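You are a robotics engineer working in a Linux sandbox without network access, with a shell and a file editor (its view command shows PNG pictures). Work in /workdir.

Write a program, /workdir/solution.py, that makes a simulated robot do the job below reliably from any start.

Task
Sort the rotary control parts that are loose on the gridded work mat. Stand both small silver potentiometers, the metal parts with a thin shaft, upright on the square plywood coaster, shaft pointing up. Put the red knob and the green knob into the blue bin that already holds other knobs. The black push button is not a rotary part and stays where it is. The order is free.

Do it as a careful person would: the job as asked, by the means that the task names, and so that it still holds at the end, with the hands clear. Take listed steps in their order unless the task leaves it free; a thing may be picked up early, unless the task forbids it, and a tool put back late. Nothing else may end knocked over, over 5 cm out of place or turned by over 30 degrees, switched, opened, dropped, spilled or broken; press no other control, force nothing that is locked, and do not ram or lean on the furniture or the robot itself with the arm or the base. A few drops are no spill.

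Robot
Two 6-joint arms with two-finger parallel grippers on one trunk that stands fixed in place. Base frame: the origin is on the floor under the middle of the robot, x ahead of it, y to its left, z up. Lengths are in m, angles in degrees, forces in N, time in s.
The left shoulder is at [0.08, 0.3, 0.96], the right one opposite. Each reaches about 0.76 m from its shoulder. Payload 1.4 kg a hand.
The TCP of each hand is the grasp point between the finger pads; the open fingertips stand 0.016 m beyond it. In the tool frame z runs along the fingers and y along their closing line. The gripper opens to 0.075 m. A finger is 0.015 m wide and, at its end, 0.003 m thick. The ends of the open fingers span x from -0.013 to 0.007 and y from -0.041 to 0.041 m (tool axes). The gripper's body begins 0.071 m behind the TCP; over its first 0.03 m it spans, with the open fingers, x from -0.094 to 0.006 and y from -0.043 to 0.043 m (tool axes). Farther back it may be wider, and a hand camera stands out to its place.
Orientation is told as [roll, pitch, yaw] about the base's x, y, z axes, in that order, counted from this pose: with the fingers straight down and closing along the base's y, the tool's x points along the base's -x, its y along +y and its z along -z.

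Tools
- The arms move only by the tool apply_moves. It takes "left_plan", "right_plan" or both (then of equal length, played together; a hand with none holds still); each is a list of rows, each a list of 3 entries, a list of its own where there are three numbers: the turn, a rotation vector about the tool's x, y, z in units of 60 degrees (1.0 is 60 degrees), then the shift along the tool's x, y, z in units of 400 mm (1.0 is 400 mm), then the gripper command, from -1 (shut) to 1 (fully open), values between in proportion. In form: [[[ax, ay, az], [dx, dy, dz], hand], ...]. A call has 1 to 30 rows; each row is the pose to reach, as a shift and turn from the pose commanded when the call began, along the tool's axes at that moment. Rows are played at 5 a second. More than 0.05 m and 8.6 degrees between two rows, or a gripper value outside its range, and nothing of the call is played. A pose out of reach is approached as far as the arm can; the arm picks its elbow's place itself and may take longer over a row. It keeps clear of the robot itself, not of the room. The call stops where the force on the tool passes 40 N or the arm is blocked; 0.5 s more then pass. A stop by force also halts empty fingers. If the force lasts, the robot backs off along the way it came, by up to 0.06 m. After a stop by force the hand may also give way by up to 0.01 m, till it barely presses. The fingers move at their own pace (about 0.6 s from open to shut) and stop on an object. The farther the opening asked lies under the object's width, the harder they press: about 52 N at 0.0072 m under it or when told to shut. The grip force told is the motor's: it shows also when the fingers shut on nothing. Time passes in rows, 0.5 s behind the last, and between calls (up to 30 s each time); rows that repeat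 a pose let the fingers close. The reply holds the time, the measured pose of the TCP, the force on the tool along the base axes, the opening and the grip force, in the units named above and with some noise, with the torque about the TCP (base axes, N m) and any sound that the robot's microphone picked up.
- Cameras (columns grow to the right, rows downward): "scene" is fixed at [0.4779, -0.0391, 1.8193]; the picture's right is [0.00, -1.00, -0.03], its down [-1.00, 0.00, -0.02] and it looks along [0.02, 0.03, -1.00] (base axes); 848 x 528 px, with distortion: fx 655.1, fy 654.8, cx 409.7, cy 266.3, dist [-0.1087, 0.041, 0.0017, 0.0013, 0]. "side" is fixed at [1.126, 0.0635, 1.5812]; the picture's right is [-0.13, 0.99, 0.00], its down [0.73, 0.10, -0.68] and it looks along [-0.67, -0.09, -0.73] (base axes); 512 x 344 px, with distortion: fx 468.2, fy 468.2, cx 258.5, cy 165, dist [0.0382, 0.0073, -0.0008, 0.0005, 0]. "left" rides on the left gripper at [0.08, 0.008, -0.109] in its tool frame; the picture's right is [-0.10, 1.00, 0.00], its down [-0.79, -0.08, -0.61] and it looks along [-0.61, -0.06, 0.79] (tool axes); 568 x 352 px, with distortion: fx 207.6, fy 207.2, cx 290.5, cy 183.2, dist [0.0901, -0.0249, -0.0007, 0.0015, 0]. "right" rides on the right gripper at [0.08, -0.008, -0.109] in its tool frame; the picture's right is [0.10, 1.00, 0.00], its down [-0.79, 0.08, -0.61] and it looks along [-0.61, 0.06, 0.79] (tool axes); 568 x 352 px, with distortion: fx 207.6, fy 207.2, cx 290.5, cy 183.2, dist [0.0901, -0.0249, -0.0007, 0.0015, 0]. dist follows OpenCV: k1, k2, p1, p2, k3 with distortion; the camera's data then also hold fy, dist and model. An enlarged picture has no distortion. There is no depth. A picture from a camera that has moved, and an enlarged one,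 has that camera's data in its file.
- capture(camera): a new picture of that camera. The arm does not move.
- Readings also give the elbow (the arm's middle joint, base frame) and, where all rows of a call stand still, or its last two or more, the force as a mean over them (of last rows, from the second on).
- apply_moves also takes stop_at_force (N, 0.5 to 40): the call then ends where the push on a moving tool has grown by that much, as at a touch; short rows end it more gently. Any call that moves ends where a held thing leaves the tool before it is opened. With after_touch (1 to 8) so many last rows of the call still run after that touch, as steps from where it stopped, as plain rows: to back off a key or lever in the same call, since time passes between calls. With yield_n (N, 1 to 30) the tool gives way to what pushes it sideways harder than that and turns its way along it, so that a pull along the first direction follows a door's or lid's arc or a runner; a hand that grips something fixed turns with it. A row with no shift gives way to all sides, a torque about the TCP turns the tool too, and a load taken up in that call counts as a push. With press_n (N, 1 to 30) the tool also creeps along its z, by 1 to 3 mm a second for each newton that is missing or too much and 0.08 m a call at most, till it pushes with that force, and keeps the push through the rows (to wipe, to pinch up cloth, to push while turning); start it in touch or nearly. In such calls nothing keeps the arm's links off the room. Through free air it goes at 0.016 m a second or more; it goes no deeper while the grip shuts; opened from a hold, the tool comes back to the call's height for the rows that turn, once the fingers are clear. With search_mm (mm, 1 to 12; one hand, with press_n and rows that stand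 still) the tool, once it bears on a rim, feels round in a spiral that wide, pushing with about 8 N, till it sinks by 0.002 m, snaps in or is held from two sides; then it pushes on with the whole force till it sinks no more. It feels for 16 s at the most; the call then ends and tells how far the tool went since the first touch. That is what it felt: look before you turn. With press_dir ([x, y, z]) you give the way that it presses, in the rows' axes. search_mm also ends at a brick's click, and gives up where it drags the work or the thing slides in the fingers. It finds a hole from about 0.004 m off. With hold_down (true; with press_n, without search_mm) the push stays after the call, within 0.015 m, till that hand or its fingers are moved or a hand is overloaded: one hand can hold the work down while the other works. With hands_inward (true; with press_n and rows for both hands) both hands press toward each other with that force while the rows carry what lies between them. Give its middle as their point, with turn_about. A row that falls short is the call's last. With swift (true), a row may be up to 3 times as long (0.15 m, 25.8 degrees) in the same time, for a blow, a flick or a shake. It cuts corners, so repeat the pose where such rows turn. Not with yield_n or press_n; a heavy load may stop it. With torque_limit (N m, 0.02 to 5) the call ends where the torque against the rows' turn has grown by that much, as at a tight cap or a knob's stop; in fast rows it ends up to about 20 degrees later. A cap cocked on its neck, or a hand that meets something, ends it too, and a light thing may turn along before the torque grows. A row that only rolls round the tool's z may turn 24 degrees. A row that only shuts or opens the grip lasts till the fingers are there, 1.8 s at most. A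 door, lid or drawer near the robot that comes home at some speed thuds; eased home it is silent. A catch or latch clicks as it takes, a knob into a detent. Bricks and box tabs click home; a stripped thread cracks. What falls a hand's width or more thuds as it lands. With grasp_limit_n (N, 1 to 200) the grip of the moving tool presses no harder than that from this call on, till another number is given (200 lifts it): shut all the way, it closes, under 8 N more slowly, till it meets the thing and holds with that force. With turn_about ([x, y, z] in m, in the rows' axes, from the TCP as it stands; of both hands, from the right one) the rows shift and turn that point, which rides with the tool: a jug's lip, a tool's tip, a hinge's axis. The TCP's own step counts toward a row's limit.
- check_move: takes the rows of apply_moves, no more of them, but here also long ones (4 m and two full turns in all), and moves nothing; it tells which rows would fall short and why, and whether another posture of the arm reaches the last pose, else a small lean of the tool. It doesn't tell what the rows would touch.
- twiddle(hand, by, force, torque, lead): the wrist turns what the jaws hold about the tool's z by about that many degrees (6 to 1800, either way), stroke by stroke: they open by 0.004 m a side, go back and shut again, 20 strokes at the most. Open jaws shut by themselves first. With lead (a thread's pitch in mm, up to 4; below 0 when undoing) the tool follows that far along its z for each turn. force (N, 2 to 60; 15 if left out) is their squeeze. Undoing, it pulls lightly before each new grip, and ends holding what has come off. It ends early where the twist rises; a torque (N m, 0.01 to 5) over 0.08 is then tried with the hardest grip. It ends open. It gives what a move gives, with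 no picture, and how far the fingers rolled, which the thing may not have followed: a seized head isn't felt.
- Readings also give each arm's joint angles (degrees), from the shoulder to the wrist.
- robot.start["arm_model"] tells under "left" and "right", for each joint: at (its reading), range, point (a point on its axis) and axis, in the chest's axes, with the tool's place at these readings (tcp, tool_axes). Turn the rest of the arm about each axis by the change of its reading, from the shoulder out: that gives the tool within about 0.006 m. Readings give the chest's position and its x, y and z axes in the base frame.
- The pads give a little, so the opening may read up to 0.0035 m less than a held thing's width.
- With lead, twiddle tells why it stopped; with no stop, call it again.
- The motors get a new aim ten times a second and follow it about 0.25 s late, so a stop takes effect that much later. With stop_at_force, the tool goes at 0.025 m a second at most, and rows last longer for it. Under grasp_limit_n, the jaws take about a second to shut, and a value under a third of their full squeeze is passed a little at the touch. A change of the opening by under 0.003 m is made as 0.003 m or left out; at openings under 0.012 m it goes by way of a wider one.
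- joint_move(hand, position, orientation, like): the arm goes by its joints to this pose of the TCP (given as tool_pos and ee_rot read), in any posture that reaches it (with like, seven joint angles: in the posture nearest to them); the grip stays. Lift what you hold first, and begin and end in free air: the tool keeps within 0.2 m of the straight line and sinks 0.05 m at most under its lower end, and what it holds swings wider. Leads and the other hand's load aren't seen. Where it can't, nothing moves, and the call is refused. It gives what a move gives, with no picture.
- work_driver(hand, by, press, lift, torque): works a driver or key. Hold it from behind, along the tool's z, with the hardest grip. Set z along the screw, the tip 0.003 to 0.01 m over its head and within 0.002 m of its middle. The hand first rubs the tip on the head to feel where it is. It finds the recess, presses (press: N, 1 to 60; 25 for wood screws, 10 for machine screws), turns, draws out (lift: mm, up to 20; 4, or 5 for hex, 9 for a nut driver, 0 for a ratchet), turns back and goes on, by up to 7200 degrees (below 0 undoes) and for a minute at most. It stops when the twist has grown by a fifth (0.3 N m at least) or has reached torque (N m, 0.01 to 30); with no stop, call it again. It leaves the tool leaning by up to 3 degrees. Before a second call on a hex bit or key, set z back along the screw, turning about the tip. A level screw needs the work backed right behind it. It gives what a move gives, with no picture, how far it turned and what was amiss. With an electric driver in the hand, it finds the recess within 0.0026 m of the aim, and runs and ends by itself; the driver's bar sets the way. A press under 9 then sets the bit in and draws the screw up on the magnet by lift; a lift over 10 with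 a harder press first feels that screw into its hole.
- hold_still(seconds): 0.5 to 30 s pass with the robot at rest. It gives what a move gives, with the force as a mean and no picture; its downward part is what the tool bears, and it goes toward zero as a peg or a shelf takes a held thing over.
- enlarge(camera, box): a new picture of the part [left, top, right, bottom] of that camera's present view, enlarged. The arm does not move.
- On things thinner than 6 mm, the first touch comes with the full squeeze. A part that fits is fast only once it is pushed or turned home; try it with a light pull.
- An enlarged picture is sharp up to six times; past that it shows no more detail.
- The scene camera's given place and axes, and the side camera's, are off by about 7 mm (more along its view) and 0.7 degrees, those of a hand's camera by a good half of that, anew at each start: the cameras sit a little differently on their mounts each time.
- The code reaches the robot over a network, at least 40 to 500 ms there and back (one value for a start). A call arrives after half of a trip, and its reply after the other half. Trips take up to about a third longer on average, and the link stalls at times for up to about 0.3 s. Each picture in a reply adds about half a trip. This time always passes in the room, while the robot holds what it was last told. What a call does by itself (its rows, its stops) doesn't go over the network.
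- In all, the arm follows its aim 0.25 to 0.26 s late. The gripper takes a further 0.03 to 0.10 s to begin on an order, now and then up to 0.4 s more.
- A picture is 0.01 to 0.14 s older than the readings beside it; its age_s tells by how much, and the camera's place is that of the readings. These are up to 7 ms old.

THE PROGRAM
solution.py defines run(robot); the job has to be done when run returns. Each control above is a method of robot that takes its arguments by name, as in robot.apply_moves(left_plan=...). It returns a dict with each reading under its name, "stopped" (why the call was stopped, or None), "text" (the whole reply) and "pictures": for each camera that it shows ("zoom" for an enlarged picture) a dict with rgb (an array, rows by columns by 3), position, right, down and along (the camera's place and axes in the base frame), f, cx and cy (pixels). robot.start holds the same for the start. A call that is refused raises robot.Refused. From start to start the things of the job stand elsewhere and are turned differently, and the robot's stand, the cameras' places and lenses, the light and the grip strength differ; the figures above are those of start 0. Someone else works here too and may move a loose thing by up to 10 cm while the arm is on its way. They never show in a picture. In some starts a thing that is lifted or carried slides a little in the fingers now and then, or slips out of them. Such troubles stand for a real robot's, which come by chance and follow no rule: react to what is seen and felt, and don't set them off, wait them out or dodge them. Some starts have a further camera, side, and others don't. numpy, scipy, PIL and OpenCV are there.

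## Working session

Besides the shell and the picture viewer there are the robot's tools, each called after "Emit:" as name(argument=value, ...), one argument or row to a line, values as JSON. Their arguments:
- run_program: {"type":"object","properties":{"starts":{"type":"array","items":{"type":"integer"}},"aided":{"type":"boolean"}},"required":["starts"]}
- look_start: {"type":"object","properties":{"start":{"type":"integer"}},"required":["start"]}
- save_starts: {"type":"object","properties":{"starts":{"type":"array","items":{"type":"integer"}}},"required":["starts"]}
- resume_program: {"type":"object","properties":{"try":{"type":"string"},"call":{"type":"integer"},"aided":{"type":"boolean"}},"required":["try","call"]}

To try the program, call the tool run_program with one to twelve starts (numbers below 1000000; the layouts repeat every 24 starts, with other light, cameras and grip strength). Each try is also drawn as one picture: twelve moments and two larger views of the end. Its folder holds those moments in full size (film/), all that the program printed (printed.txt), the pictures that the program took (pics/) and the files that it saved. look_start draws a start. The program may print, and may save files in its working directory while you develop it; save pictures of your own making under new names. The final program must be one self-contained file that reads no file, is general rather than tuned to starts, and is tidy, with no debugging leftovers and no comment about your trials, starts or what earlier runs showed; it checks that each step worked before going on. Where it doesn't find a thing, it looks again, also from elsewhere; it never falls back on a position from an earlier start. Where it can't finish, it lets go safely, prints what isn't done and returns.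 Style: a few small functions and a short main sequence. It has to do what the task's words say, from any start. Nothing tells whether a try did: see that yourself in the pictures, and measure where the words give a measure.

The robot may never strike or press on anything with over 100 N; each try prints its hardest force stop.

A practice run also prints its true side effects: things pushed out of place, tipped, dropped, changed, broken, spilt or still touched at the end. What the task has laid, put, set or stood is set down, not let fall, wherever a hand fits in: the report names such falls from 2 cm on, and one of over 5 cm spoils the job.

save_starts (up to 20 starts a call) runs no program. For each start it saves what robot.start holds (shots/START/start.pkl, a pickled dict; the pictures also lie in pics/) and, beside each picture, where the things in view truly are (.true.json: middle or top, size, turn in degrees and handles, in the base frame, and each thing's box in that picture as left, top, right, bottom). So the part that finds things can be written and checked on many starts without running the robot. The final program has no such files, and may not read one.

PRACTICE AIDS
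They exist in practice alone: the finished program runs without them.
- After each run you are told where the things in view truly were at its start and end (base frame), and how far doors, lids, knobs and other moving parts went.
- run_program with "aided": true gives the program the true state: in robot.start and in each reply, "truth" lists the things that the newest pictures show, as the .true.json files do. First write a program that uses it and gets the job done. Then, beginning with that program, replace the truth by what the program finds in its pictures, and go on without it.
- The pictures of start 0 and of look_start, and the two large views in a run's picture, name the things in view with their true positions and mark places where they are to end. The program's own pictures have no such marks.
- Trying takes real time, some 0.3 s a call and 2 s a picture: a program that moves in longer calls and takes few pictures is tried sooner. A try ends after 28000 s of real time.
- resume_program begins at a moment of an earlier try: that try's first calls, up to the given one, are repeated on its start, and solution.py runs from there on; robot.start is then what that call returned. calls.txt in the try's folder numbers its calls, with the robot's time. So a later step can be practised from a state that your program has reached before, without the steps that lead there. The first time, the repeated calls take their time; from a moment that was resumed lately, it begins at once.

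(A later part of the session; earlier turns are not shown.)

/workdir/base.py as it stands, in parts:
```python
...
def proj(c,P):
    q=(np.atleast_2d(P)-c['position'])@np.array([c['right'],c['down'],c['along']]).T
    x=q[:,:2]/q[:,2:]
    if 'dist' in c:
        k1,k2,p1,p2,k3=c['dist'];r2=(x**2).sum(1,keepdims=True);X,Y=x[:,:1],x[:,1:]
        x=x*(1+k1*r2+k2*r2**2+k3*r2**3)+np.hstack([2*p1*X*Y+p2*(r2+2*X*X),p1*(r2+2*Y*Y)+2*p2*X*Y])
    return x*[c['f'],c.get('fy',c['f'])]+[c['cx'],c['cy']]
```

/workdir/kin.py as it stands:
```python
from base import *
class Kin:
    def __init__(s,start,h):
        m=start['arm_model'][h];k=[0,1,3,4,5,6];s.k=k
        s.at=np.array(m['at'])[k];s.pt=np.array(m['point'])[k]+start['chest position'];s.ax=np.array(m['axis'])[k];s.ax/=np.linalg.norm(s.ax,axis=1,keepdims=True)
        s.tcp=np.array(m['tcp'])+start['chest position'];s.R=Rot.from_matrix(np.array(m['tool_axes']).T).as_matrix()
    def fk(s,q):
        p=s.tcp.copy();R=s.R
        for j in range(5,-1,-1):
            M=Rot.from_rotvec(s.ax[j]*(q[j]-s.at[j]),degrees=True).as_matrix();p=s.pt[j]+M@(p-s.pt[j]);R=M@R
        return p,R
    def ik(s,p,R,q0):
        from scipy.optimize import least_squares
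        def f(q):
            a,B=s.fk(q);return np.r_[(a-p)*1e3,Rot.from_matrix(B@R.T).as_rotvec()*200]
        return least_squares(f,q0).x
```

Emit:
run_program(
  starts=[0,18,20,23],
  aided=true,
)

```text
start 0: the program ran to its end; ended at 89 s after 96 calls; force stops 0; side effects: none; picture: runs/007_start0/film.png
truly, at the start (base frame, m): potentiometer middle [0.555, 0.0, 0.824], turned -115.0 degrees; plywood coaster middle [0.62, 0.239, 0.815], turned -132.0 degrees; potentiometer middle [0.602, 0.151, 0.824], turned 122.0 degrees; molded knob middle [0.553, -0.275, 0.819], turned -22.0 degrees; bin for knobs top [0.705, -0.221, 0.816], turned -90.0 degrees; molded knob middle [0.533, -0.174, 0.819], turned -163.0 degrees; molded knob middle [0.634, -0.255, 0.822], turned -94.0 degrees; molded knob middle [0.634, -0.217, 0.822], turned -87.0 degrees; molded knob middle [0.634, -0.18, 0.822], turned -94.0 degrees; molded knob middle [0.67, -0.253, 0.822], turned -91.0 degrees; molded knob middle [0.67, -0.217, 0.822], turned -88.0 degrees; molded knob middle [0.67, -0.18, 0.822], turned -90.0 degrees; arcade button middle [0.555, -0.041, 0.823], turned -90.0 degrees; bin for knobs middle [0.705, -0.221, 0.858], turned -90.0 degrees; middle cabinet first drawer middle [0.697, 0.4, 0.595], slid to 0.0 (shut 0.0, open 0.383)
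truly, at the end (base frame, m): potentiometer middle [0.555, 0.0, 0.824], turned -115.0 degrees; plywood coaster middle [0.62, 0.239, 0.815], turned -132.0 degrees; potentiometer middle [0.602, 0.151, 0.824], turned 122.0 degrees; molded knob middle [0.553, -0.275, 0.819], turned -22.0 degrees; bin for knobs top [0.705, -0.221, 0.816], turned -90.0 degrees; molded knob middle [0.533, -0.174, 0.819], turned -163.0 degrees; molded knob middle [0.634, -0.255, 0.822], turned -94.0 degrees; molded knob middle [0.634, -0.217, 0.822], turned -87.0 degrees; molded knob middle [0.634, -0.18, 0.822], turned -94.0 degrees; molded knob middle [0.67, -0.253, 0.822], turned -91.0 degrees; molded knob middle [0.67, -0.217, 0.822], turned -88.0 degrees; molded knob middle [0.67, -0.18, 0.822], turned -90.0 degrees; arcade button middle [0.555, -0.041, 0.823], turned -90.0 degrees; bin for knobs middle [0.705, -0.221, 0.858], turned -90.0 degrees
truly, parts that move: middle cabinet first drawer slides from 0 (shut) to 383 (open) mm: 0 at the start, 0 to 0 on the way, 0 at the end; wide cabinet first drawer slides from 0 (shut) to 317 (open) mm: 0 at the start, 0 to 0 on the way, 0 at the end

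start 18: the program ran to its end; ended at 84 s after 96 calls; force stops 0; side effects: none; picture: runs/007_start18/film.png
truly, at the start (base frame, m): potentiometer middle [0.567, 0.04, 0.824], turned -146.0 degrees; plywood coaster middle [0.681, 0.242, 0.815], turned 148.0 degrees; potentiometer middle [0.543, 0.234, 0.824], turned 174.0 degrees; molded knob middle [0.538, -0.191, 0.819], turned 1.0 degrees; bin for knobs top [0.705, -0.234, 0.816], turned -90.0 degrees; molded knob middle [0.693, -0.083, 0.819], turned 164.0 degrees; molded knob middle [0.634, -0.268, 0.822], turned -94.0 degrees; molded knob middle [0.634, -0.23, 0.822], turned -87.0 degrees; molded knob middle [0.634, -0.193, 0.822], turned -94.0 degrees; molded knob middle [0.67, -0.266, 0.822], turned -91.0 degrees; molded knob middle [0.67, -0.23, 0.822], turned -88.0 degrees; arcade button middle [0.555, -0.054, 0.823], turned -90.0 degrees; molded knob middle [0.67, -0.193, 0.822], turned -90.0 degrees; bin for knobs middle [0.705, -0.234, 0.858], turned -90.0 degrees; middle cabinet first drawer middle [0.697, 0.2, 0.595], slid to 0.0 (shut 0.0, open 0.383)
truly, at the end (base frame, m): potentiometer middle [0.567, 0.04, 0.824], turned -146.0 degrees; plywood coaster middle [0.681, 0.242, 0.815], turned 148.0 degrees; potentiometer middle [0.543, 0.234, 0.824], turned 174.0 degrees; molded knob middle [0.538, -0.191, 0.819], turned 1.0 degrees; bin for knobs top [0.705, -0.234, 0.816], turned -90.0 degrees; molded knob middle [0.693, -0.083, 0.819], turned 164.0 degrees; molded knob middle [0.634, -0.268, 0.822], turned -94.0 degrees; molded knob middle [0.634, -0.23, 0.822], turned -87.0 degrees; molded knob middle [0.634, -0.193, 0.822], turned -94.0 degrees; molded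 knob middle [0.67, -0.266, 0.822], turned -91.0 degrees; molded knob middle [0.67, -0.23, 0.822], turned -88.0 degrees; arcade button middle [0.555, -0.054, 0.823], turned -90.0 degrees; molded knob middle [0.67, -0.193, 0.822], turned -90.0 degrees; bin for knobs middle [0.705, -0.234, 0.858], turned -90.0 degrees
truly, parts that move: middle cabinet first drawer slides from 0 (shut) to 383 (open) mm: 0 at the start, 0 to 0 on the way, 0 at the end; wide cabinet first drawer slides from 0 (shut) to 317 (open) mm: 0 at the start, 0 to 0 on the way, 0 at the end

start 20: the program ran to its end; ended at 114 s after 96 calls; force stops 0; side effects: none; picture: runs/007_start20/film.png
truly, at the start (base frame, m): potentiometer middle [0.523, 0.0, 0.824], turned -26.0 degrees; plywood coaster middle [0.706, 0.166, 0.815], turned 142.0 degrees; potentiometer middle [0.595, 0.12, 0.824], turned 42.0 degrees; molded knob middle [0.547, -0.316, 0.819], turned 34.0 degrees; bin for knobs top [0.705, -0.287, 0.816], turned -90.0 degrees; molded knob middle [0.674, -0.154, 0.819], turned 168.0 degrees; molded knob middle [0.634, -0.283, 0.822], turned -87.0 degrees; molded knob middle [0.634, -0.321, 0.822], turned -94.0 degrees; molded knob middle [0.634, -0.246, 0.822], turned -94.0 degrees; arcade button middle [0.555, -0.107, 0.823], turned -90.0 degrees; molded knob middle [0.67, -0.283, 0.822], turned -88.0 degrees; molded knob middle [0.67, -0.319, 0.822], turned -91.0 degrees; bin for knobs middle [0.705, -0.287, 0.858], turned -90.0 degrees; middle cabinet first drawer middle [0.697, 0.4, 0.595], slid to 0.0 (shut 0.0, open 0.383)
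truly, at the end (base frame, m): potentiometer middle [0.523, 0.0, 0.824], turned -26.0 degrees; plywood coaster middle [0.706, 0.166, 0.815], turned 142.0 degrees; potentiometer middle [0.595, 0.12, 0.824], turned 42.0 degrees; molded knob middle [0.547, -0.316, 0.819], turned 34.0 degrees; bin for knobs top [0.705, -0.287, 0.816], turned -90.0 degrees; molded knob middle [0.674, -0.154, 0.819], turned 168.0 degrees; molded knob middle [0.634, -0.321, 0.822], turned -94.0 degrees; molded knob middle [0.634, -0.283, 0.822], turned -87.0 degrees; molded knob middle [0.634, -0.246, 0.822], turned -94.0 degrees; arcade button middle [0.555, -0.107, 0.823], turned -90.0 degrees; molded knob middle [0.67, -0.319, 0.822], turned -91.0 degrees; molded knob middle [0.67, -0.283, 0.822], turned -88.0 degrees; molded knob middle [0.67, -0.246, 0.822], turned -90.0 degrees; bin for knobs middle [0.705, -0.287, 0.858], turned -90.0 degrees
truly, parts that move: middle cabinet first drawer slides from 0 (shut) to 383 (open) mm: 0 at the start, 0 to 0 on the way, 0 at the end; wide cabinet first drawer slides from 0 (shut) to 317 (open) mm: 0 at the start, 0 to 0 on the way, 0 at the end

start 23: the program ran to its end; ended at 119 s after 96 calls; force stops 0; side effects: none; picture: runs/007_start23/film.png
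truly, at the start (base frame, m): potentiometer middle [0.539, -0.032, 0.824], turned -134.0 degrees; plywood coaster middle [0.766, 0.151, 0.815], turned -120.0 degrees; potentiometer middle [0.646, 0.205, 0.824], turned 38.0 degrees; molded knob middle [0.54, -0.332, 0.819], turned 16.0 degrees; bin for knobs top [0.705, -0.256, 0.816], turned -90.0 degrees; molded knob middle [0.627, -0.145, 0.819], turned 61.0 degrees; molded knob middle [0.634, -0.29, 0.822], turned -94.0 degrees; molded knob middle [0.634, -0.252, 0.822], turned -87.0 degrees; molded knob middle [0.634, -0.215, 0.822], turned -94.0 degrees; molded knob middle [0.67, -0.288, 0.822], turned -91.0 degrees; arcade button middle [0.555, -0.076, 0.823], turned -90.0 degrees; molded knob middle [0.67, -0.252, 0.822], turned -88.0 degrees; bin for knobs middle [0.705, -0.256, 0.858], turned -90.0 degrees; middle cabinet first drawer middle [0.697, 0.4, 0.595], slid to 0.0 (shut 0.0, open 0.383)
truly, at the end (base frame, m): potentiometer middle [0.539, -0.032, 0.824], turned -134.0 degrees; plywood coaster middle [0.766, 0.151, 0.815], turned -120.0 degrees; potentiometer middle [0.646, 0.205, 0.824], turned 38.0 degrees; molded knob middle [0.545, -0.251, 0.819], turned 25.0 degrees; bin for knobs top [0.705, -0.256, 0.816], turned -90.0 degrees; molded knob middle [0.627, -0.145, 0.819], turned 61.0 degrees; molded knob middle [0.634, -0.29, 0.822], turned -94.0 degrees; molded knob middle [0.634, -0.252, 0.822], turned -87.0 degrees; molded knob middle [0.634, -0.215, 0.822], turned -94.0 degrees; molded knob middle [0.67, -0.288, 0.822], turned -91.0 degrees; arcade button middle [0.555, -0.076, 0.823], turned -90.0 degrees; molded knob middle [0.67, -0.252, 0.822], turned -88.0 degrees; molded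 knob middle [0.67, -0.215, 0.822], turned -90.0 degrees; bin for knobs middle [0.705, -0.256, 0.858], turned -90.0 degrees
truly, parts that move: middle cabinet first drawer slides from 0 (shut) to 383 (open) mm: 0 at the start, 0 to 0 on the way, 0 at the end; wide cabinet first drawer slides from 0 (shut) to 317 (open) mm: 0 at the start, 0 to 0 on the way, 0 at the end
```

```bash
cd /workdir; cat > an1.py <<'E'
from kin import *
np.set_printoptions(suppress=True,linewidth=200)
for st in (0,20):
  tr,log,S=pickle.load(open(f'runs/007_start{st}/log.pkl','rb'))
  for l in log:
    if l['h']=='right' and st==0 or l['name']=='fing':continue
    if l['h']=='left' and st==20:continue
    K=Kin(S,l['h']);q=np.array(l['q'])[K.k]
    qc=K.ik(*l['cmd'],q);qr=K.ik(*l['read'],q)
    print(st,l['h'][0],f"{l['name']:9s}",'err',((l['read'][0]-l['cmd'][0])*1e3).round(1),'fk',((K.fk(q)[0]-l['read'][0])*1e3).round(0),'q',qr.round(2),'dq',(qr-qc).round(2),'F',l['F'])
E
python3 an1.py
```

```text
0 l jm        err [-2.5 -1.8  2.6] fk [0. 0. 0.] q [17.64 34.38 69.57 46.27 90.91  1.43] dq [ 0.29 -0.76  0.7  -0.19 -0.06 -0.3 ] F [-9.3, 2.0, -2.4]
0 l down      err [-3.1 -0.7  4.2] fk [ 0.  0. -1.] q [15.91 48.75 58.34 43.61 90.49  0.54] dq [ 0.24 -0.64  0.11  0.78  0.35  0.27] F [-6.7, 1.4, -0.2]
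0 l down      err [ 0.5 -1.8  8.5] fk [ 0.  0. -0.] q [15.92 49.55 61.9  38.46 90.51  0.55] dq [ 0.25 -0.68 -0.55  0.68  0.37  0.28] F [-0.3, -0.8, 2.4]
0 l 0 -0.003  err [ 0.5 -1.6  2.8] fk [ 0. -0.  0.] q [15.99 49.49 63.15 37.77 90.54  0.61] dq [ 0.23  0.08 -0.77  0.64  0.35  0.26] F [4.4, -0.9, 0.9]
0 l 0 -0.006  err [-1.9 -0.3 -5.8] fk [ 0. -0.  0.] q [16.02 49.41 64.96 37.04 90.54  0.64] dq [ 0.16  0.8  -0.4   0.56  0.3   0.21] F [4.0, -0.3, 0.9]
0 l 0 -0.009  err [-2.3  0.7 -8.4] fk [ 0.  0. -0.] q [16.01 48.9  66.39 36.41 90.53  0.63] dq [ 0.06  1.06 -0.36  0.55  0.25  0.12] F [6.7, -1.6, 0.2]
0 l 0 -0.012  err [-1.3  0.7 -7.7] fk [ 0. -0.  0.] q [16.07 48.25 67.43 35.93 90.51  0.59] dq [ 0.02  1.18 -0.68  0.66  0.19  0.  ] F [5.3, -2.2, 0.0]
0 l 0 -0.009  err [-4.   1.1 -7.6] fk [0. 0. 0.] q [16.02 48.29 67.33 35.98 90.54  0.64] dq [0.07 0.46 0.58 0.12 0.26 0.13] F [-0.9, -0.6, -2.0]
0 l 0 -0.006  err [-0.2 -0.4  0.9] fk [-0. -0. -0.] q [15.98 48.4  65.59 36.32 90.53  0.6 ] dq [ 0.12 -0.22  0.23 -0.16  0.3   0.17] F [-3.9, 1.0, -0.3]
0 l 0 -0.003  err [ 0.6 -0.6  4.6] fk [ 0. -0.  0.] q [15.88 48.83 64.1  36.98 90.49  0.51] dq [ 0.12 -0.58  0.17 -0.14  0.3   0.16] F [-11.8, 2.6, -1.7]
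0 l 0 0       err [ 0.  -1.1  5.2] fk [ 0.  0. -0.] q [15.86 49.49 62.77 37.65 90.48  0.49] dq [ 0.19 -0.74  0.32 -0.13  0.33  0.23] F [-9.7, 1.3, -0.7]
0 l 1 -0.003  err [0.4 0.7 3.9] fk [1. 0. 0.] q [15.97 49.86 62.37 37.78 90.48  0.5 ] dq [-0.02 -0.6   0.34 -0.19  0.18 -0.05] F [-7.4, 1.3, -1.0]
0 l 1 -0.006  err [0.3 2.5 4.1] fk [ 0. -0. -1.] q [16.1  49.91 62.22 37.88 90.49  0.52] dq [-0.22 -0.79  0.63 -0.3   0.03 -0.31] F [-6.8, 1.5, -0.6]
0 l 1 -0.009  err [0.5 1.6 5.3] fk [-0. -0. -1.] q [16.45 50.12 61.6  38.19 90.47  0.83] dq [-0.2  -0.83  0.46 -0.19 -0.15 -0.29] F [-7.0, 1.9, -0.4]
0 l 1 -0.012  err [0.3 2.  5. ] fk [ 0. -0. -0.] q [16.7  50.29 61.36 38.26 90.49  1.05] dq [-0.26 -0.91  0.69 -0.34 -0.28 -0.35] F [-7.1, 1.7, -0.1]
0 l 1 -0.009  err [ 0.8 -0.3  4.8] fk [0. 0. 0.] q [16.61 50.38 61.24 38.28 90.45  0.97] dq [-0.03 -0.57  0.11 -0.1  -0.17 -0.15] F [-4.8, 2.2, 0.6]
0 l 1 -0.006  err [ 1.4 -1.7  4.8] fk [0. 0. 0.] q [16.44 50.42 61.18 38.31 90.46  0.99] dq [ 0.12 -0.28 -0.41  0.14  0.    0.16] F [-2.7, -0.6, -0.4]
0 l 1 -0.003  err [ 0.6 -2.6  3.6] fk [-0. -0. -0.] q [16.27 50.29 61.61 38.2  90.47  0.84] dq [ 0.27 -0.16 -0.42  0.23  0.17  0.29] F [1.9, -1.0, 0.0]
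0 l 1 0       err [-0.1 -1.2  1. ] fk [ 0.  0. -0.] q [15.84 50.3  62.07 38.14 90.36  0.48] dq [ 0.17  0.08 -0.39  0.36  0.22  0.21] F [3.8, -1.3, 1.1]
0 l 2 -0.003  err [-0.4 -1.1 -2.1] fk [ 0.  0. -0.] q [15.84 50.32 62.01 38.27 90.36  0.48] dq [ 0.17  0.23  0.02 -0.1   0.22  0.21] F [-0.7, 0.0, -0.3]
0 l 2 -0.006  err [-1.7 -0.7 -5.2] fk [ 0.  0. -1.] q [15.85 50.27 62.04 38.59 90.41  0.57] dq [ 0.17  0.3   0.51 -0.36  0.27  0.3 ] F [-2.8, 0.6, -0.7]
0 l 2 -0.009  err [-1.  -0.6 -5.4] fk [-0.  0. -1.] q [15.81 50.34 61.28 39.29 90.34  0.45] dq [ 0.13  0.48  0.22 -0.25  0.2   0.18] F [-1.8, 0.6, -1.7]
0 l 2 -0.012  err [-1.5 -0.6 -5.9] fk [ 0.  0. -0.] q [15.82 50.33 60.66 40.12 90.34  0.46] dq [ 0.15  0.58  0.1  -0.03  0.2   0.19] F [-2.8, 1.4, -1.4]
0 l 2 -0.009  err [-1.  -0.5 -2.9] fk [0. 0. 0.] q [15.79 50.35 60.66 40.   90.33  0.44] dq [ 0.12  0.49 -0.39  0.46  0.19  0.17] F [5.6, -1.1, 0.2]
0 l 2 -0.006  err [-0.8 -0.3 -1.1] fk [ 0. -0.  0.] q [15.77 50.32 61.01 39.58 90.32  0.41] dq [ 0.09  0.35 -0.52  0.62  0.18  0.15] F [4.2, -1.9, 1.5]
0 l 2 -0.003  err [-0.7 -0.9  0.1] fk [-0.  1. -0.] q [15.83 50.24 61.63 38.84 90.35  0.47] dq [ 0.16  0.15 -0.37  0.47  0.21  0.2 ] F [4.9, -1.0, 0.7]
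0 l 2 0       err [-0.6 -0.6  1.3] fk [-0.  0. -1.] q [15.79 50.32 61.89 38.49 90.33  0.44] dq [ 0.12  0.1  -0.56  0.71  0.19  0.17] F [4.6, -1.3, 1.6]
0 l 48        err [-4.7  0.  -1.8] fk [1. 0. 0.] q [ 17.04  30.97 103.37  -1.41  91.44   1.26] dq [ 0.25 -0.32  0.39  0.84  0.39  0.3 ] F [-4.9, 1.3, -0.1]
20 r jm        err [-3.   1.2  1.6] fk [ 0.  0. -0.] q [-1.89 30.17 74.52 60.41 90.15 -0.18] dq [ 0.23 -0.66  0.64  0.12  0.21  0.04] F [-9.5, -0.8, -3.1]
20 r down      err [-3.4 -0.4  3.1] fk [-0. -0. -0.] q [-1.88 44.13 65.05 56.02 90.15 -0.18] dq [ 0.01 -0.79  0.65  0.34  0.16 -0.17] F [-6.6, 0.8, -0.7]
20 r down      err [ 0.1 -0.8  5.2] fk [0. 0. 0.] q [-1.92 45.23 68.44 50.94 90.14 -0.21] dq [-0.03 -0.65 -0.02  0.27  0.14 -0.2 ] F [-4.3, 0.2, 0.2]
20 r 0 -0.003  err [-0.7 -0.5  0.2] fk [ 0.  0. -0.] q [-1.89 45.13 69.71 50.36 90.15 -0.19] dq [ 0.01  0.03 -0.11  0.28  0.16 -0.17] F [3.4, 1.2, 1.2]
20 r 0 -0.006  err [-1.  -0.6 -3.9] fk [0. 0. 0.] q [-1.92 45.04 70.79 49.87 90.15 -0.22] dq [-0.01  0.7  -0.37  0.37  0.15 -0.18] F [7.3, -1.3, 0.2]
20 r 0 -0.009  err [-0.9 -0.4 -6. ] fk [-0. -1.  0.] q [-1.91 44.74 71.78 49.48 90.15 -0.2 ] dq [ 0.02  1.15 -0.69  0.53  0.16 -0.16] F [6.9, 0.9, -0.1]
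20 r 0 -0.012  err [-1.2 -0.3 -4.8] fk [-0.  0. -0.] q [-1.91 43.75 73.24 48.91 90.15 -0.2 ] dq [ 0.03  0.9  -0.51  0.51  0.16 -0.15] F [5.4, 0.8, 0.7]
20 r 0 -0.009  err [-2.8 -0.6 -3.7] fk [ 0. -0.  0.] q [-1.94 43.83 72.86 49.01 90.14 -0.23] dq [-0.01  0.24  0.39  0.07  0.15 -0.19] F [-3.9, 0.8, -2.0]
20 r 0 -0.006  err [-0.1 -0.5  2.5] fk [ 0.  0. -0.] q [-1.91 43.87 71.42 49.41 90.15 -0.2 ] dq [ 0.01 -0.47  0.26 -0.09  0.15 -0.17] F [-3.4, 0.2, -1.3]
20 r 0 -0.003  err [-0.6 -0.6  3.8] fk [0. 0. 0.] q [-1.91 44.33 70.32 49.94 90.15 -0.2 ] dq [-0.01 -0.77  0.5  -0.13  0.15 -0.18] F [-5.7, 1.1, -1.3]
20 r 0 0       err [-0.4 -0.6  2.8] fk [-0.  0. -0.] q [-1.89 45.21 69.02 50.37 90.15 -0.19] dq [-0.   -0.67  0.57 -0.3   0.15 -0.18] F [-5.5, 0.3, 0.3]
20 r 1 -0.003  err [0.  1.2 2.9] fk [ 0. -0.  0.] q [-2.04 45.32 68.81 50.47 90.14 -0.23] dq [ 0.21 -0.59  0.4  -0.21  0.23  0.13] F [-6.0, 1.0, -0.3]
20 r 1 -0.006  err [-0.1  0.4  3.1] fk [ 0. -0. -0.] q [-2.49 45.32 68.75 50.52 90.07 -0.48] dq [ 0.12 -0.62  0.41 -0.19  0.26  0.23] F [-6.3, -0.1, -0.1]
20 r 1 -0.009  err [0.6 1.1 3.3] fk [-0. -0. -0.] q [-2.77 45.52 68.35 50.72 90.   -0.74] dq [ 0.2  -0.46  0.08 -0.02  0.28  0.31] F [-6.4, 1.1, -1.6]
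20 r 1 -0.012  err [0.3 1.2 3.4] fk [-0.  0. -1.] q [-3.12 45.48 68.41 50.71 89.9  -1.08] dq [ 0.21 -0.54  0.21 -0.07  0.28  0.32] F [-5.4, 0.8, 0.1]
20 r 1 -0.009  err [ 0.4 -0.6  3.3] fk [-0. -0. -0.] q [-2.97 45.49 68.41 50.7  89.92 -1.04] dq [-0.   -0.49  0.13 -0.05  0.2   0.02] F [-5.1, 1.2, 0.2]
20 r 1 -0.006  err [ 0.6 -2.5  3.3] fk [-0. -1. -0.] q [-2.84 45.42 68.54 50.54 89.92 -1.01] dq [-0.23 -0.52  0.2  -0.18  0.11 -0.3 ] F [-4.9, 0.4, -0.4]
20 r 1 -0.003  err [ 0.4 -2.9  3.3] fk [ 0. -1. -0.] q [-2.53 45.44 68.49 50.66 89.98 -0.8 ] dq [-0.28 -0.46  0.08 -0.02  0.08 -0.44] F [-2.3, -0.4, 0.2]
20 r 1 0       err [ 0.7 -3.   3.6] fk [0. 0. 0.] q [-2.21 45.48 68.36 50.76 89.96 -0.5 ] dq [-0.32 -0.4  -0.1   0.09 -0.03 -0.49] F [-5.9, -0.9, -1.7]
20 r 2 -0.003  err [-0.2 -2.8  0.8] fk [-0. -0. -0.] q [-2.19 45.45 68.35 51.   89.97 -0.48] dq [-0.3  -0.28  0.33 -0.25 -0.03 -0.47] F [-4.6, -1.0, -0.4]
20 r 2 -0.006  err [-0.5 -2.5 -0.7] fk [ 0. -0.  0.] q [-2.16 45.52 67.86 51.62 89.98 -0.45] dq [-0.27 -0.08  0.3  -0.22 -0.02 -0.43] F [-4.5, 0.1, -1.1]
20 r 2 -0.009  err [-1.2 -2.2 -2.2] fk [ 0. -1.  0.] q [-2.12 45.49 67.56 52.15 89.99 -0.41] dq [-0.23  0.02  0.46 -0.28 -0.01 -0.4 ] F [-3.4, -0.1, -1.3]
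20 r 2 -0.012  err [-0.6 -2.3 -2. ] fk [ 0. -1.  0.] q [-2.13 45.52 66.77 52.91 89.99 -0.42] dq [-0.24  0.17  0.15 -0.12 -0.01 -0.41] F [-1.4, -1.5, -0.7]
20 r 2 -0.009  err [-0.6 -2.2  0.9] fk [ 0. -1.  0.] q [-2.12 45.52 66.79 52.89 89.99 -0.41] dq [-0.23  0.05 -0.31  0.46 -0.01 -0.4 ] F [-0.2, 0.5, -0.5]
20 r 2 -0.006  err [ 1.1 -2.2  3.7] fk [-0.  0.  0.] q [-2.12 45.53 66.85 52.42 89.99 -0.4 ] dq [-0.23 -0.07 -0.72  0.58 -0.01 -0.39] F [2.4, -0.3, 1.2]
20 r 2 -0.003  err [ 0.5 -2.3  3.5] fk [ 0. -1.  1.] q [-2.13 45.51 67.62 51.67 89.99 -0.42] dq [-0.24 -0.23 -0.39  0.42 -0.01 -0.41] F [1.4, -0.1, 1.2]
20 r 2 0       err [ 0.8 -2.3  4.3] fk [ 0.  0. -0.] q [-2.13 45.46 68.22 50.91 89.99 -0.42] dq [-0.24 -0.41 -0.23  0.25 -0.01 -0.41] F [1.2, 0.0, 1.0]
20 r 48        err [-3.5 -1.2  1. ] fk [ 0. -0.  0.] q [ -2.2   17.31 125.32 -10.53  89.91  -0.27] dq [-0.14 -0.75  0.69  0.16  0.03 -0.15] F [-2.6, 0.2, 2.5]
```

```bash
cd /workdir
cat > g0.py <<'E'
from base import *
import json
from scipy import ndimage as ndi
res=[]
for i in range(40):
    s=pickle.load(open(f'shots/{i}/start.pkl','rb'));c=s['pictures']['scene']
    t=[x for x in json.load(open(f'shots/{i}/pics/000_scene.true.json'))['things'] if x['name']=='bin for knobs' and 'centre' in x]
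    if not t:continue
    m=np.array(t[0]['centre'][:2])+[.08,.245]
    X,Y=np.meshgrid(np.arange(-.27,.27,.001),np.arange(-.45,.45,.001),indexing='ij')
    P=np.stack([X+m[0],Y+m[1],X*0+.813],-1)
    uv=proj(c,P.reshape(-1,3)).reshape(X.shape+(2,)).astype(np.float32)
    g=cv2.remap(cv2.cvtColor(c['rgb'],cv2.COLOR_RGB2GRAY).astype(np.float32),uv[...,0],uv[...,1],cv2.INTER_LINEAR)
    h=g-ndi.median_filter(g,7);h[np.abs(ndi.maximum_filter(np.abs(h),5))>25]=0
    F=np.abs(np.fft.rfft2(h,(4096,8192)))
    fx=np.fft.fftfreq(4096);fy=np.fft.rfftfreq(8192)
    a=F[(fx>.07)&(fx<.09)][:,:20];b=np.vstack([F[-10:],F[:10]])[:,(fy>.07)&(fy<.09)]
    px=2/fx[(fx>.07)&(fx<.09)][a.max(1).argmax()];py=2/fy[(fy>.07)&(fy<.09)][b.max(0).argmax()]
    res.append((px,py))
print(np.mean(res,0),np.std(res,0),np.median(res,0))
E
python3 g0.py
cat > grid.py <<'E'
from base import *
from scipy import ndimage as ndi
from scipy.optimize import least_squares
MAT_Z=.813;PITCH=np.array([.025,.025])
def rays(c,uv):
    K=np.array([[c['f'],0,c['cx']],[0,c.get('fy',c['f']),c['cy']],[0,0,1]])
    x=cv2.undistortPointsIter(np.asarray(uv,np.float64).reshape(-1,1,2),K,np.array(c.get('dist',np.zeros(5)),float),None,None,(3,20,1e-9)).reshape(-1,2)
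    return np.c_[x,np.ones(len(x))]@np.array([c['right'],c['down'],c['along']])
def ridges(c,sig=1.2):
    g=np.log(cv2.cvtColor(c['rgb'],cv2.COLOR_RGB2GRAY).astype(np.float32)+10)
    D=lambda *o:ndi.gaussian_filter(g,sig,order=o)
    gx,gy,xx,xy,yy=D(0,1),D(1,0),D(0,2),D(1,1),D(2,0)
    lam=-((xx+yy)/2-np.hypot((xx-yy)/2,xy));ang=.5*np.arctan2(2*xy,xx-yy)+np.pi/2
    nx,ny=np.cos(ang),np.sin(ang);t=(gx*nx+gy*ny)/np.maximum(lam,1e-6)
    flat=ndi.maximum_filter(np.hypot(gx,gy),7)<.05
    ok=(np.abs(t*nx)<.5)&(np.abs(t*ny)<.5)&(lam>.003)&flat
    ok[:4]=ok[-4:]=False;ok[:,:4]=ok[:,-4:]=False
    v,u=np.nonzero(ok)
    return np.c_[u+(t*nx)[ok],v+(t*ny)[ok]],np.c_[-ny[ok],nx[ok]],lam[ok]
if __name__=='__main__':
    ims=[]
    for st in (0,18,20,23):
        tr,log,S=pickle.load(open(f'runs/007_start{st}/log.pkl','rb'))
        for l in [l for l in log if l['name'] in('down','48')][1:4]:
            c=l['pic'];uv,tg,lam=ridges(c);im=c['rgb'][:,:,::-1].copy()
            for p,s in zip(uv,lam): im[int(round(p[1])),int(round(p[0]))]=(0,0,255) if s>.006 else (0,255,0)
            ims.append(im)
    cv2.imwrite('viz/z.png',np.vstack([np.hstack(ims[i*3:i*3+3]) for i in range(4)]))
E
python3 grid.py
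```

```text
[24.80247837 24.97381048] [0.28559955 0.24642256] [24.74924471 24.93759513]
```

View /workdir/viz/z.png

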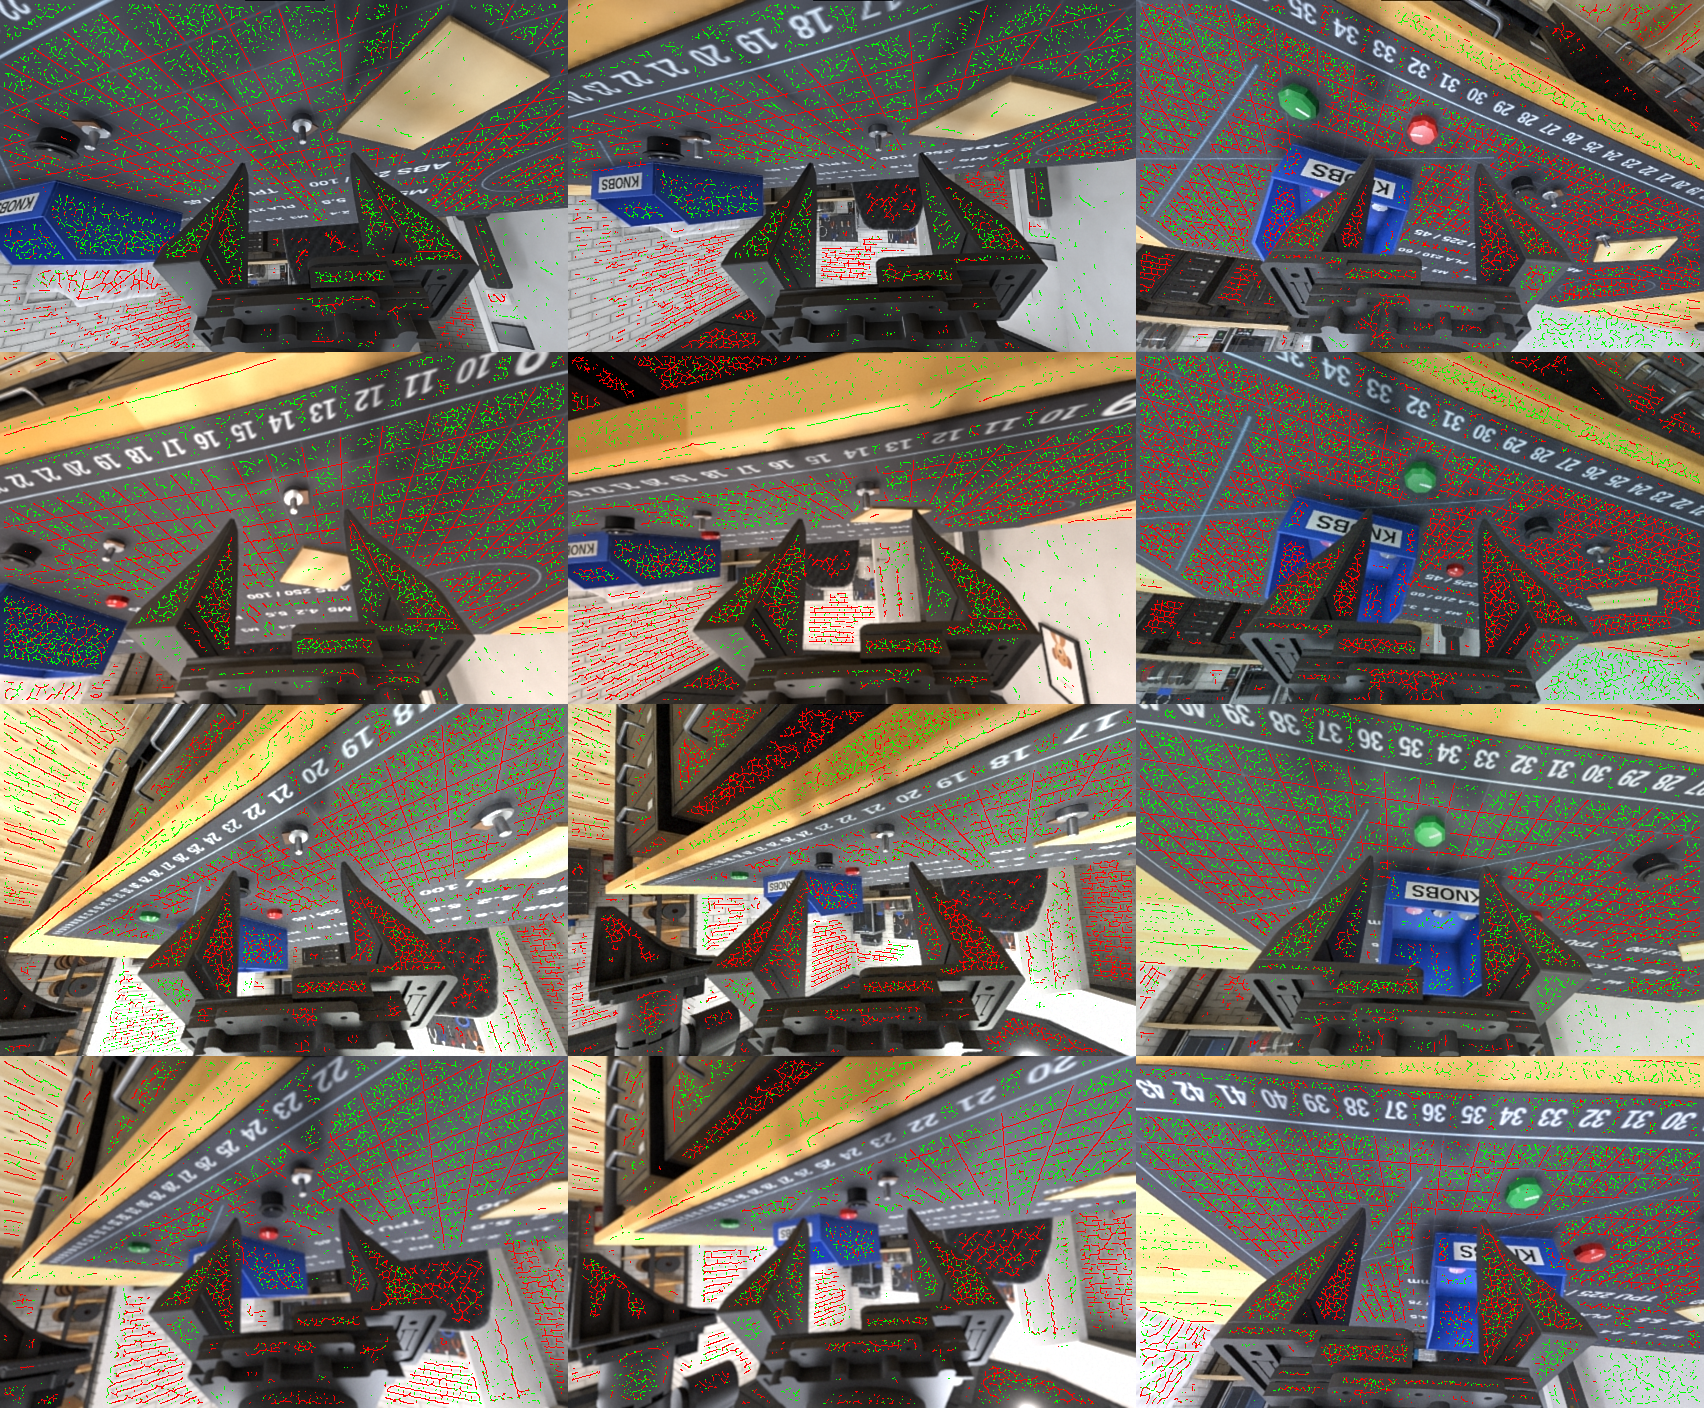

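```bash
cd /workdir; cat > grid.py <<'E'
from base import *
from scipy import ndimage as ndi
from scipy.optimize import least_squares
MAT_Z=.813;PITCH=np.array([.0248,.0249])
def axes(c): return np.array([c['right'],c['down'],c['along']])
def rays(c,uv):
    K=np.array([[c['f'],0,c['cx']],[0,c.get('fy',c['f']),c['cy']],[0,0,1]])
    x=cv2.undistortPointsIter(np.asarray(uv,np.float64).reshape(-1,1,2),K,np.array(c.get('dist',np.zeros(5)),float),None,None,(3,20,1e-9)).reshape(-1,2)
    return np.c_[x,np.ones(len(x))]@axes(c)
def ridges(c,n=24):
    rgb=c['rgb'].astype(np.float32)
    g=np.log(rgb.mean(2)+10)
    y,x=np.mgrid[-12:13,-12:13];resp=[]
    for a in np.arange(n)*np.pi/n:
        s,t=x*np.cos(a)+y*np.sin(a),-x*np.sin(a)+y*np.cos(a)
        w=np.exp(-s*s/(2*1.3**2)-t*t/(2*5**2));k=w*(1-s*s/1.3**2);k-=w*k.sum()/w.sum()
        resp.append(cv2.filter2D(g,-1,(k/np.abs(k).sum()*2).astype(np.float32)))
    resp=np.array(resp);best=resp.max(0);idx=resp.argmax(0)
    sm=cv2.GaussianBlur(rgb,(0,0),1.5)
    edge=ndi.gaussian_gradient_magnitude(g,1.2)>.045
    bad=ndi.maximum_filter(edge|((sm.max(2)-sm.min(2))>.38*sm.max(2)),9)
    bad[:5]=bad[-5:]=True;bad[:,:5]=bad[:,-5:]=True
    v,u=np.nonzero(~bad&(best>.01));i=idx[v,u];m=best[v,u]
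    a,b=resp[(i-1)%n,v,u],resp[(i+1)%n,v,u]
    ang=(i+.5*(a-b)/(a+b-2*m-1e-9))*np.pi/n;nx,ny=np.cos(ang),np.sin(ang)
    a,b=[ndi.map_coordinates(best,[v+s*ny,u+s*nx],order=1) for s in(-1,1)]
    t=.5*(a-b)/(a+b-2*m-1e-9);ok=(m>a)&(m>=b)
    return np.c_[u+t*nx,v+t*ny][ok],np.c_[-ny,nx][ok],m[ok]
def fit_grid(c,dbg=None):
    uv,tg,m=ridges(c);d=rays(c,uv);e=rays(c,uv+tg)-d
    h=c['position'][2]-MAT_Z
    X=d[:,:2]*h/np.maximum(-d[:,2:],1e-6)
    hand=uv[:,1]>165+np.maximum(0,np.abs(uv[:,0]-283)-60)*.9
    ok=(np.linalg.norm(X,axis=1)<min(.25,5*h))&~hand
    ok&=m>np.percentile(m[ok],50)
    uv,tg,d,e,m=uv[ok],tg[ok],d[ok],e[ok],m[ok]
    nrm=np.cross(d,e);nrm/=np.linalg.norm(nrm,axis=1,keepdims=True);dn=d/np.linalg.norm(d,axis=1,keepdims=True)
    def slant(w):
        M=Rot.from_rotvec(w).as_matrix()[:2]
        return (nrm@M.T)/np.sqrt(1-(dn@M.T)**2)
    w=np.zeros(3)
    for s in (.15,.08,.04,.03):
        def f(w):
            r=slant(w);return np.r_[r[np.arange(len(r)),np.abs(r).argmin(1)]/s,w/.1]
        w=least_squares(f,w,loss='arctan',max_nfev=10).x
    r=np.abs(slant(w));fam=1-r.argmin(1);ok=r.min(1)<.09
    uv,d,fam,nrm=uv[ok],d[ok],fam[ok],nrm[ok];N=np.arange(len(d))
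    def flat(w):
        q=Rot.from_rotvec(w).apply(d);return q[N,fam]/-q[:,2]/PITCH[fam]
    best=(0,)
    hs=h+np.arange(-.02,.0201,.0005)
    for wx in (-.014,0,.014):
      for wy in (-.014,0,.014):
        w1=w+[wx,wy,0];Z=np.exp(2j*np.pi*hs[:,None]*flat(w1));S=np.array([Z[:,fam==k].sum(1) for k in(0,1)])
        sc=np.abs(S).sum(0);i=sc.argmax()
        if sc[i]>best[0]:best=(sc[i],np.r_[w1,-np.angle(S[:,i])/(2*np.pi)*PITCH,hs[i]])
    v=best[1];w0=w
    q=Rot.from_rotvec(v[:3]).apply(d);u0=flat(v[:3])
    pix=c['f']*PITCH[fam]/(v[5]*np.linalg.norm(q,axis=1)/np.abs(q[:,2])*np.sqrt(1+(u0*PITCH[fam])**2))
    def f(v):
        u=flat(v[:3])*v[5]+v[3+fam]/PITCH[fam];return (u-np.round(u))*pix
    for s in (3,1.5,.8):
        R=least_squares(f,v,loss='arctan',f_scale=s,x_scale=[.01,.01,.01,.001,.001,.001],max_nfev=15);v=R.x
    inl=np.abs(f(v))<.8
    if dbg is not None:
        for p,k,i in zip(uv,fam,inl):dbg[int(round(p[1])),int(round(p[0]))]=((0,255,0) if k else (255,255,0)) if i else (0,0,255)
    return v,w0,[int((inl&(fam==k)).sum()) for k in(0,1)],inl.mean()
if __name__=='__main__':
    import time
    np.set_printoptions(suppress=True,linewidth=200)
    ims=[]
    for st in (0,18,20,23):
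        tr,log,S=pickle.load(open(f'runs/007_start{st}/log.pkl','rb'))
        m=np.array([x for x in tr if x['name']=='bin for knobs' and 'centre' in x][0]['centre'][:2])+[.08,.245]
        for j,l in enumerate([l for l in log if 'pic' in l]):
            c=l['pic'];im=c['rgb'][:,:,::-1].copy();t=time.time()
            v,w0,n,fr=fit_grid(c,im)
            dp=(v[3:5]+m+PITCH/2-c['position'][:2]+PITCH/2)%PITCH-PITCH/2
            if j%9 in(0,1,2,3,4,8):print(st,l['h'][0],f"{l['name']:9s}",'rot',np.degrees(v[:3]).round(2),'coarse',np.degrees(w0-v[:3]).round(1),'dp',(np.r_[dp,v[5]+MAT_Z-c['position'][2]]*1e3).round(1),n,round(fr,2),round(time.time()-t,1))
            if j in(1,8,17):ims.append(im)
    cv2.imwrite('viz/z.png',np.vstack([np.hstack(ims[i*3:i*3+3]) for i in range(4)]))
E
python3 grid.py
```

```text
0 l down      rot [-1.45 -0.41  1.34] coarse [0.1 0.3 0. ] dp [-6.7 -6.   0.2] [855, 1041] 1.0 0.5
0 l down      rot [-1.42 -0.37  1.38] coarse [0.3 0.2 0.1] dp [-6.7 -6.2  0.3] [676, 1223] 0.98 0.4
0 l 0 -0.012  rot [-1.34 -0.18  1.48] coarse [-0. -0.  0.] dp [-6.4 -5.1  0.1] [733, 1162] 0.95 0.4
0 l 0 0       rot [-1.42 -0.38  1.38] coarse [0.1 0.4 0. ] dp [-6.4 -6.4  0.3] [647, 1253] 0.98 0.4
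0 l 1 -0.012  rot [-1.48 -0.29  1.56] coarse [0.2 0.1 0.1] dp [-6.  -3.6  0.2] [616, 1271] 0.98 0.4
0 l 48        rot [-1.6  -0.14  0.88] coarse [ 0.   0.1 -0.1] dp [-8.2 -5.8  0.4] [901, 851] 0.97 0.4
0 r down      rot [-1.85 -0.82  3.21] coarse [-0.1  0.2  0. ] dp [-4.6 -2.2  2.7] [1041, 826] 0.92 0.4
0 r down      rot [-1.88 -0.81  3.15] coarse [0.1 0.1 0. ] dp [-4.2 -2.3  3.2] [1011, 747] 0.92 0.4
0 r 0 -0.012  rot [-1.87 -0.71  3.04] coarse [ 0.2  0.1 -0. ] dp [-4.  -3.5  2.5] [808, 559] 0.81 0.4
0 r 0 0       rot [-1.91 -0.73  3.1 ] coarse [-0.2  0.1 -0. ] dp [-4.  -2.6  3.3] [927, 675] 0.85 0.4
0 r 1 -0.012  rot [-1.89 -0.63  3.17] coarse [0.  0.1 0.1] dp [-4.  -2.2  3. ] [928, 662] 0.89 0.4
0 r 48        rot [-3.08 -0.83  1.58] coarse [ 0.3 -0.1  0.5] dp [-6.  -3.1  0.3] [271, 361] 0.9 0.4
18 l down      rot [-1.11  0.76 -0.17] coarse [0.  0.3 0.1] dp [ 0.2  2.5 -3.7] [1141, 1017] 0.99 0.4
18 l down      rot [-1.1   0.82 -0.18] coarse [-0.   0.2  0. ] dp [ 0.6  2.6 -3.7] [1036, 980] 1.0 0.4
18 l 0 -0.012  rot [-1.09  0.91 -0.06] coarse [-0.2  0.3 -0. ] dp [ 0.8  3.2 -4.2] [804, 699] 0.95 0.4
18 l 0 0       rot [-1.09  0.81 -0.19] coarse [-0.1  0.3  0. ] dp [ 0.7  2.7 -3.7] [1072, 1059] 0.99 0.4
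18 l 1 -0.012  rot [-1.1   0.82  0.08] coarse [-0.1  0.3  0.1] dp [ 0.8  4.5 -3.7] [1115, 1084] 0.99 0.4
18 l 48        rot [-0.59  0.84 -0.75] coarse [0.  0.1 0.1] dp [ 2.2  2.5 -3.7] [314, 455] 0.94 0.4
18 r down      rot [-0.24 -3.81  1.36] coarse [ 0.3  0.4 -0.1] dp [-5.8  2.3 -8. ] [1210, 1058] 0.9 0.5
18 r down      rot [-0.25 -3.77  1.34] coarse [0.2 0.1 0.1] dp [-5.1  2.2 -7.7] [1133, 1061] 0.89 0.4
18 r 0 -0.012  rot [-0.3  -3.62  1.2 ] coarse [ 0.3 -0.1  0.1] dp [-4.6  1.7 -8. ] [922, 789] 0.85 0.4
18 r 0 0       rot [-0.26 -3.77  1.33] coarse [ 0.2  0.2 -0. ] dp [-5.3  2.  -8. ] [1132, 1021] 0.89 0.5
18 r 1 -0.012  rot [-0.35 -3.72  1.31] coarse [0.2 0.2 0. ] dp [-4.9  2.2 -7.6] [1179, 1013] 0.89 0.5
18 r 48        rot [-0.66 -3.67  0.64] coarse [-0.1  0.3  0.1] dp [-2.3  2.9 -1.3] [553, 661] 0.96 0.4
20 l down      rot [-1.43 -0.04  1.02] coarse [-0.   0.2 -0. ] dp [-6.3  3.3 -3.5] [1411, 1091] 0.79 0.4
20 l down      rot [-1.56 -0.48  0.8 ] coarse [0.2 0.8 0.1] dp [-5.9  4.4 -5.5] [1331, 900] 0.77 0.5
20 l 0 -0.012  rot [-2.04  1.42  0.4 ] coarse [ 0.5 -1.2  0.9] dp [-8.8  7.9  4.1] [1017, 337] 0.55 0.5
20 l 0 0       rot [-1.43  0.23  1.01] coarse [-0.1  0.1 -0.1] dp [-6.3  3.9 -2.6] [1264, 962] 0.76 0.5
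20 l 1 -0.012  rot [-1.49 -0.21  1.18] coarse [0.1 0.5 0.1] dp [-4.9  5.8 -4.7] [1339, 797] 0.7 0.5
20 l 48        rot [-1.1   1.28  1.14] coarse [-0.8 -1.  -0.9] dp [-8.3  1.4  0.9] [446, 266] 0.71 0.4
20 r down      rot [-0.36 -1.34  3.91] coarse [-0.1  0.2  0.1] dp [ 0.5 -7.1 -3.4] [1114, 1276] 1.0 0.3
20 r down      rot [-0.36 -1.29  3.93] coarse [-0.5  0.2 -0.2] dp [ 1.1 -7.1 -3. ] [1260, 1489] 1.0 0.3
20 r 0 -0.012  rot [-0.29 -1.2   3.92] coarse [-0.4  0.1 -0.1] dp [ 1.2 -7.4 -3.5] [848, 1182] 1.0 0.3
20 r 0 0       rot [-0.37 -1.32  3.88] coarse [-0.4  0.2 -0.1] dp [ 0.9 -7.5 -3.1] [1241, 1503] 0.99 0.4
20 r 1 -0.012  rot [-0.42 -1.3   3.94] coarse [-0.2  0.2  0.1] dp [ 1.1 -7.1 -3.2] [1125, 1581] 1.0 0.4
20 r 48        rot [-2.5  -0.98  2.98] coarse [ 0.3 -0.2  0.1] dp [ 2.1 -7.7  2.4] [552, 742] 0.99 0.4
23 l down      rot [-0.86 -0.79  2.99] coarse [0.1 0.2 0.2] dp [ 9.2 -0.6  2. ] [1128, 810] 0.96 0.4
23 l down      rot [-0.89 -0.51  2.99] coarse [-0.   0.   0.1] dp [ 9.5 -0.8  2.9] [1148, 889] 0.95 0.4
23 l 0 -0.012  rot [-0.84 -0.95  3.21] coarse [0.  0.3 0.1] dp [11.3  1.4  0.9] [918, 748] 0.87 0.4
23 l 0 0       rot [-0.94 -0.81  2.98] coarse [0.1 0.3 0.1] dp [ 9.5 -0.5  1.9] [1074, 834] 0.9 0.4
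23 l 1 -0.012  rot [-0.83 -0.34  3.29] coarse [ 0.  -0.2 -0. ] dp [10.8  1.3  3.3] [1102, 877] 0.94 0.4
23 l 48        rot [-1.55 -0.34  2.78] coarse [-0.2 -0.   0. ] dp [9.7 0.2 0.2] [450, 416] 0.83 0.4
23 r down      rot [-1.12 -1.52  0.62] coarse [-0.1  0.2  0.2] dp [ 4.6  3.7 -7.7] [1230, 1473] 0.99 0.4
23 r down      rot [-1.12 -1.45  0.58] coarse [-0.3  0.2 -0.1] dp [ 5.   3.5 -7.6] [1174, 1463] 0.94 0.4
23 r 0 -0.012  rot [-1.12 -1.37  0.63] coarse [-0.2  0.1  0.1] dp [ 4.5  3.8 -8. ] [867, 1074] 0.89 0.4
23 r 0 0       rot [-1.12 -1.49  0.57] coarse [-0.3  0.1  0. ] dp [ 4.7  3.5 -7.7] [1093, 1371] 0.96 0.4
23 r 1 -0.012  rot [-1.16 -1.44  0.74] coarse [-0.2  0.1  0.1] dp [ 4.9  4.6 -7.5] [1105, 1351] 0.93 0.4
23 r 48        rot [-1.2  -1.28 -0.04] coarse [-0.3 -0.   0. ] dp [5.6 4.  0.8] [517, 810] 0.99 0.3
```

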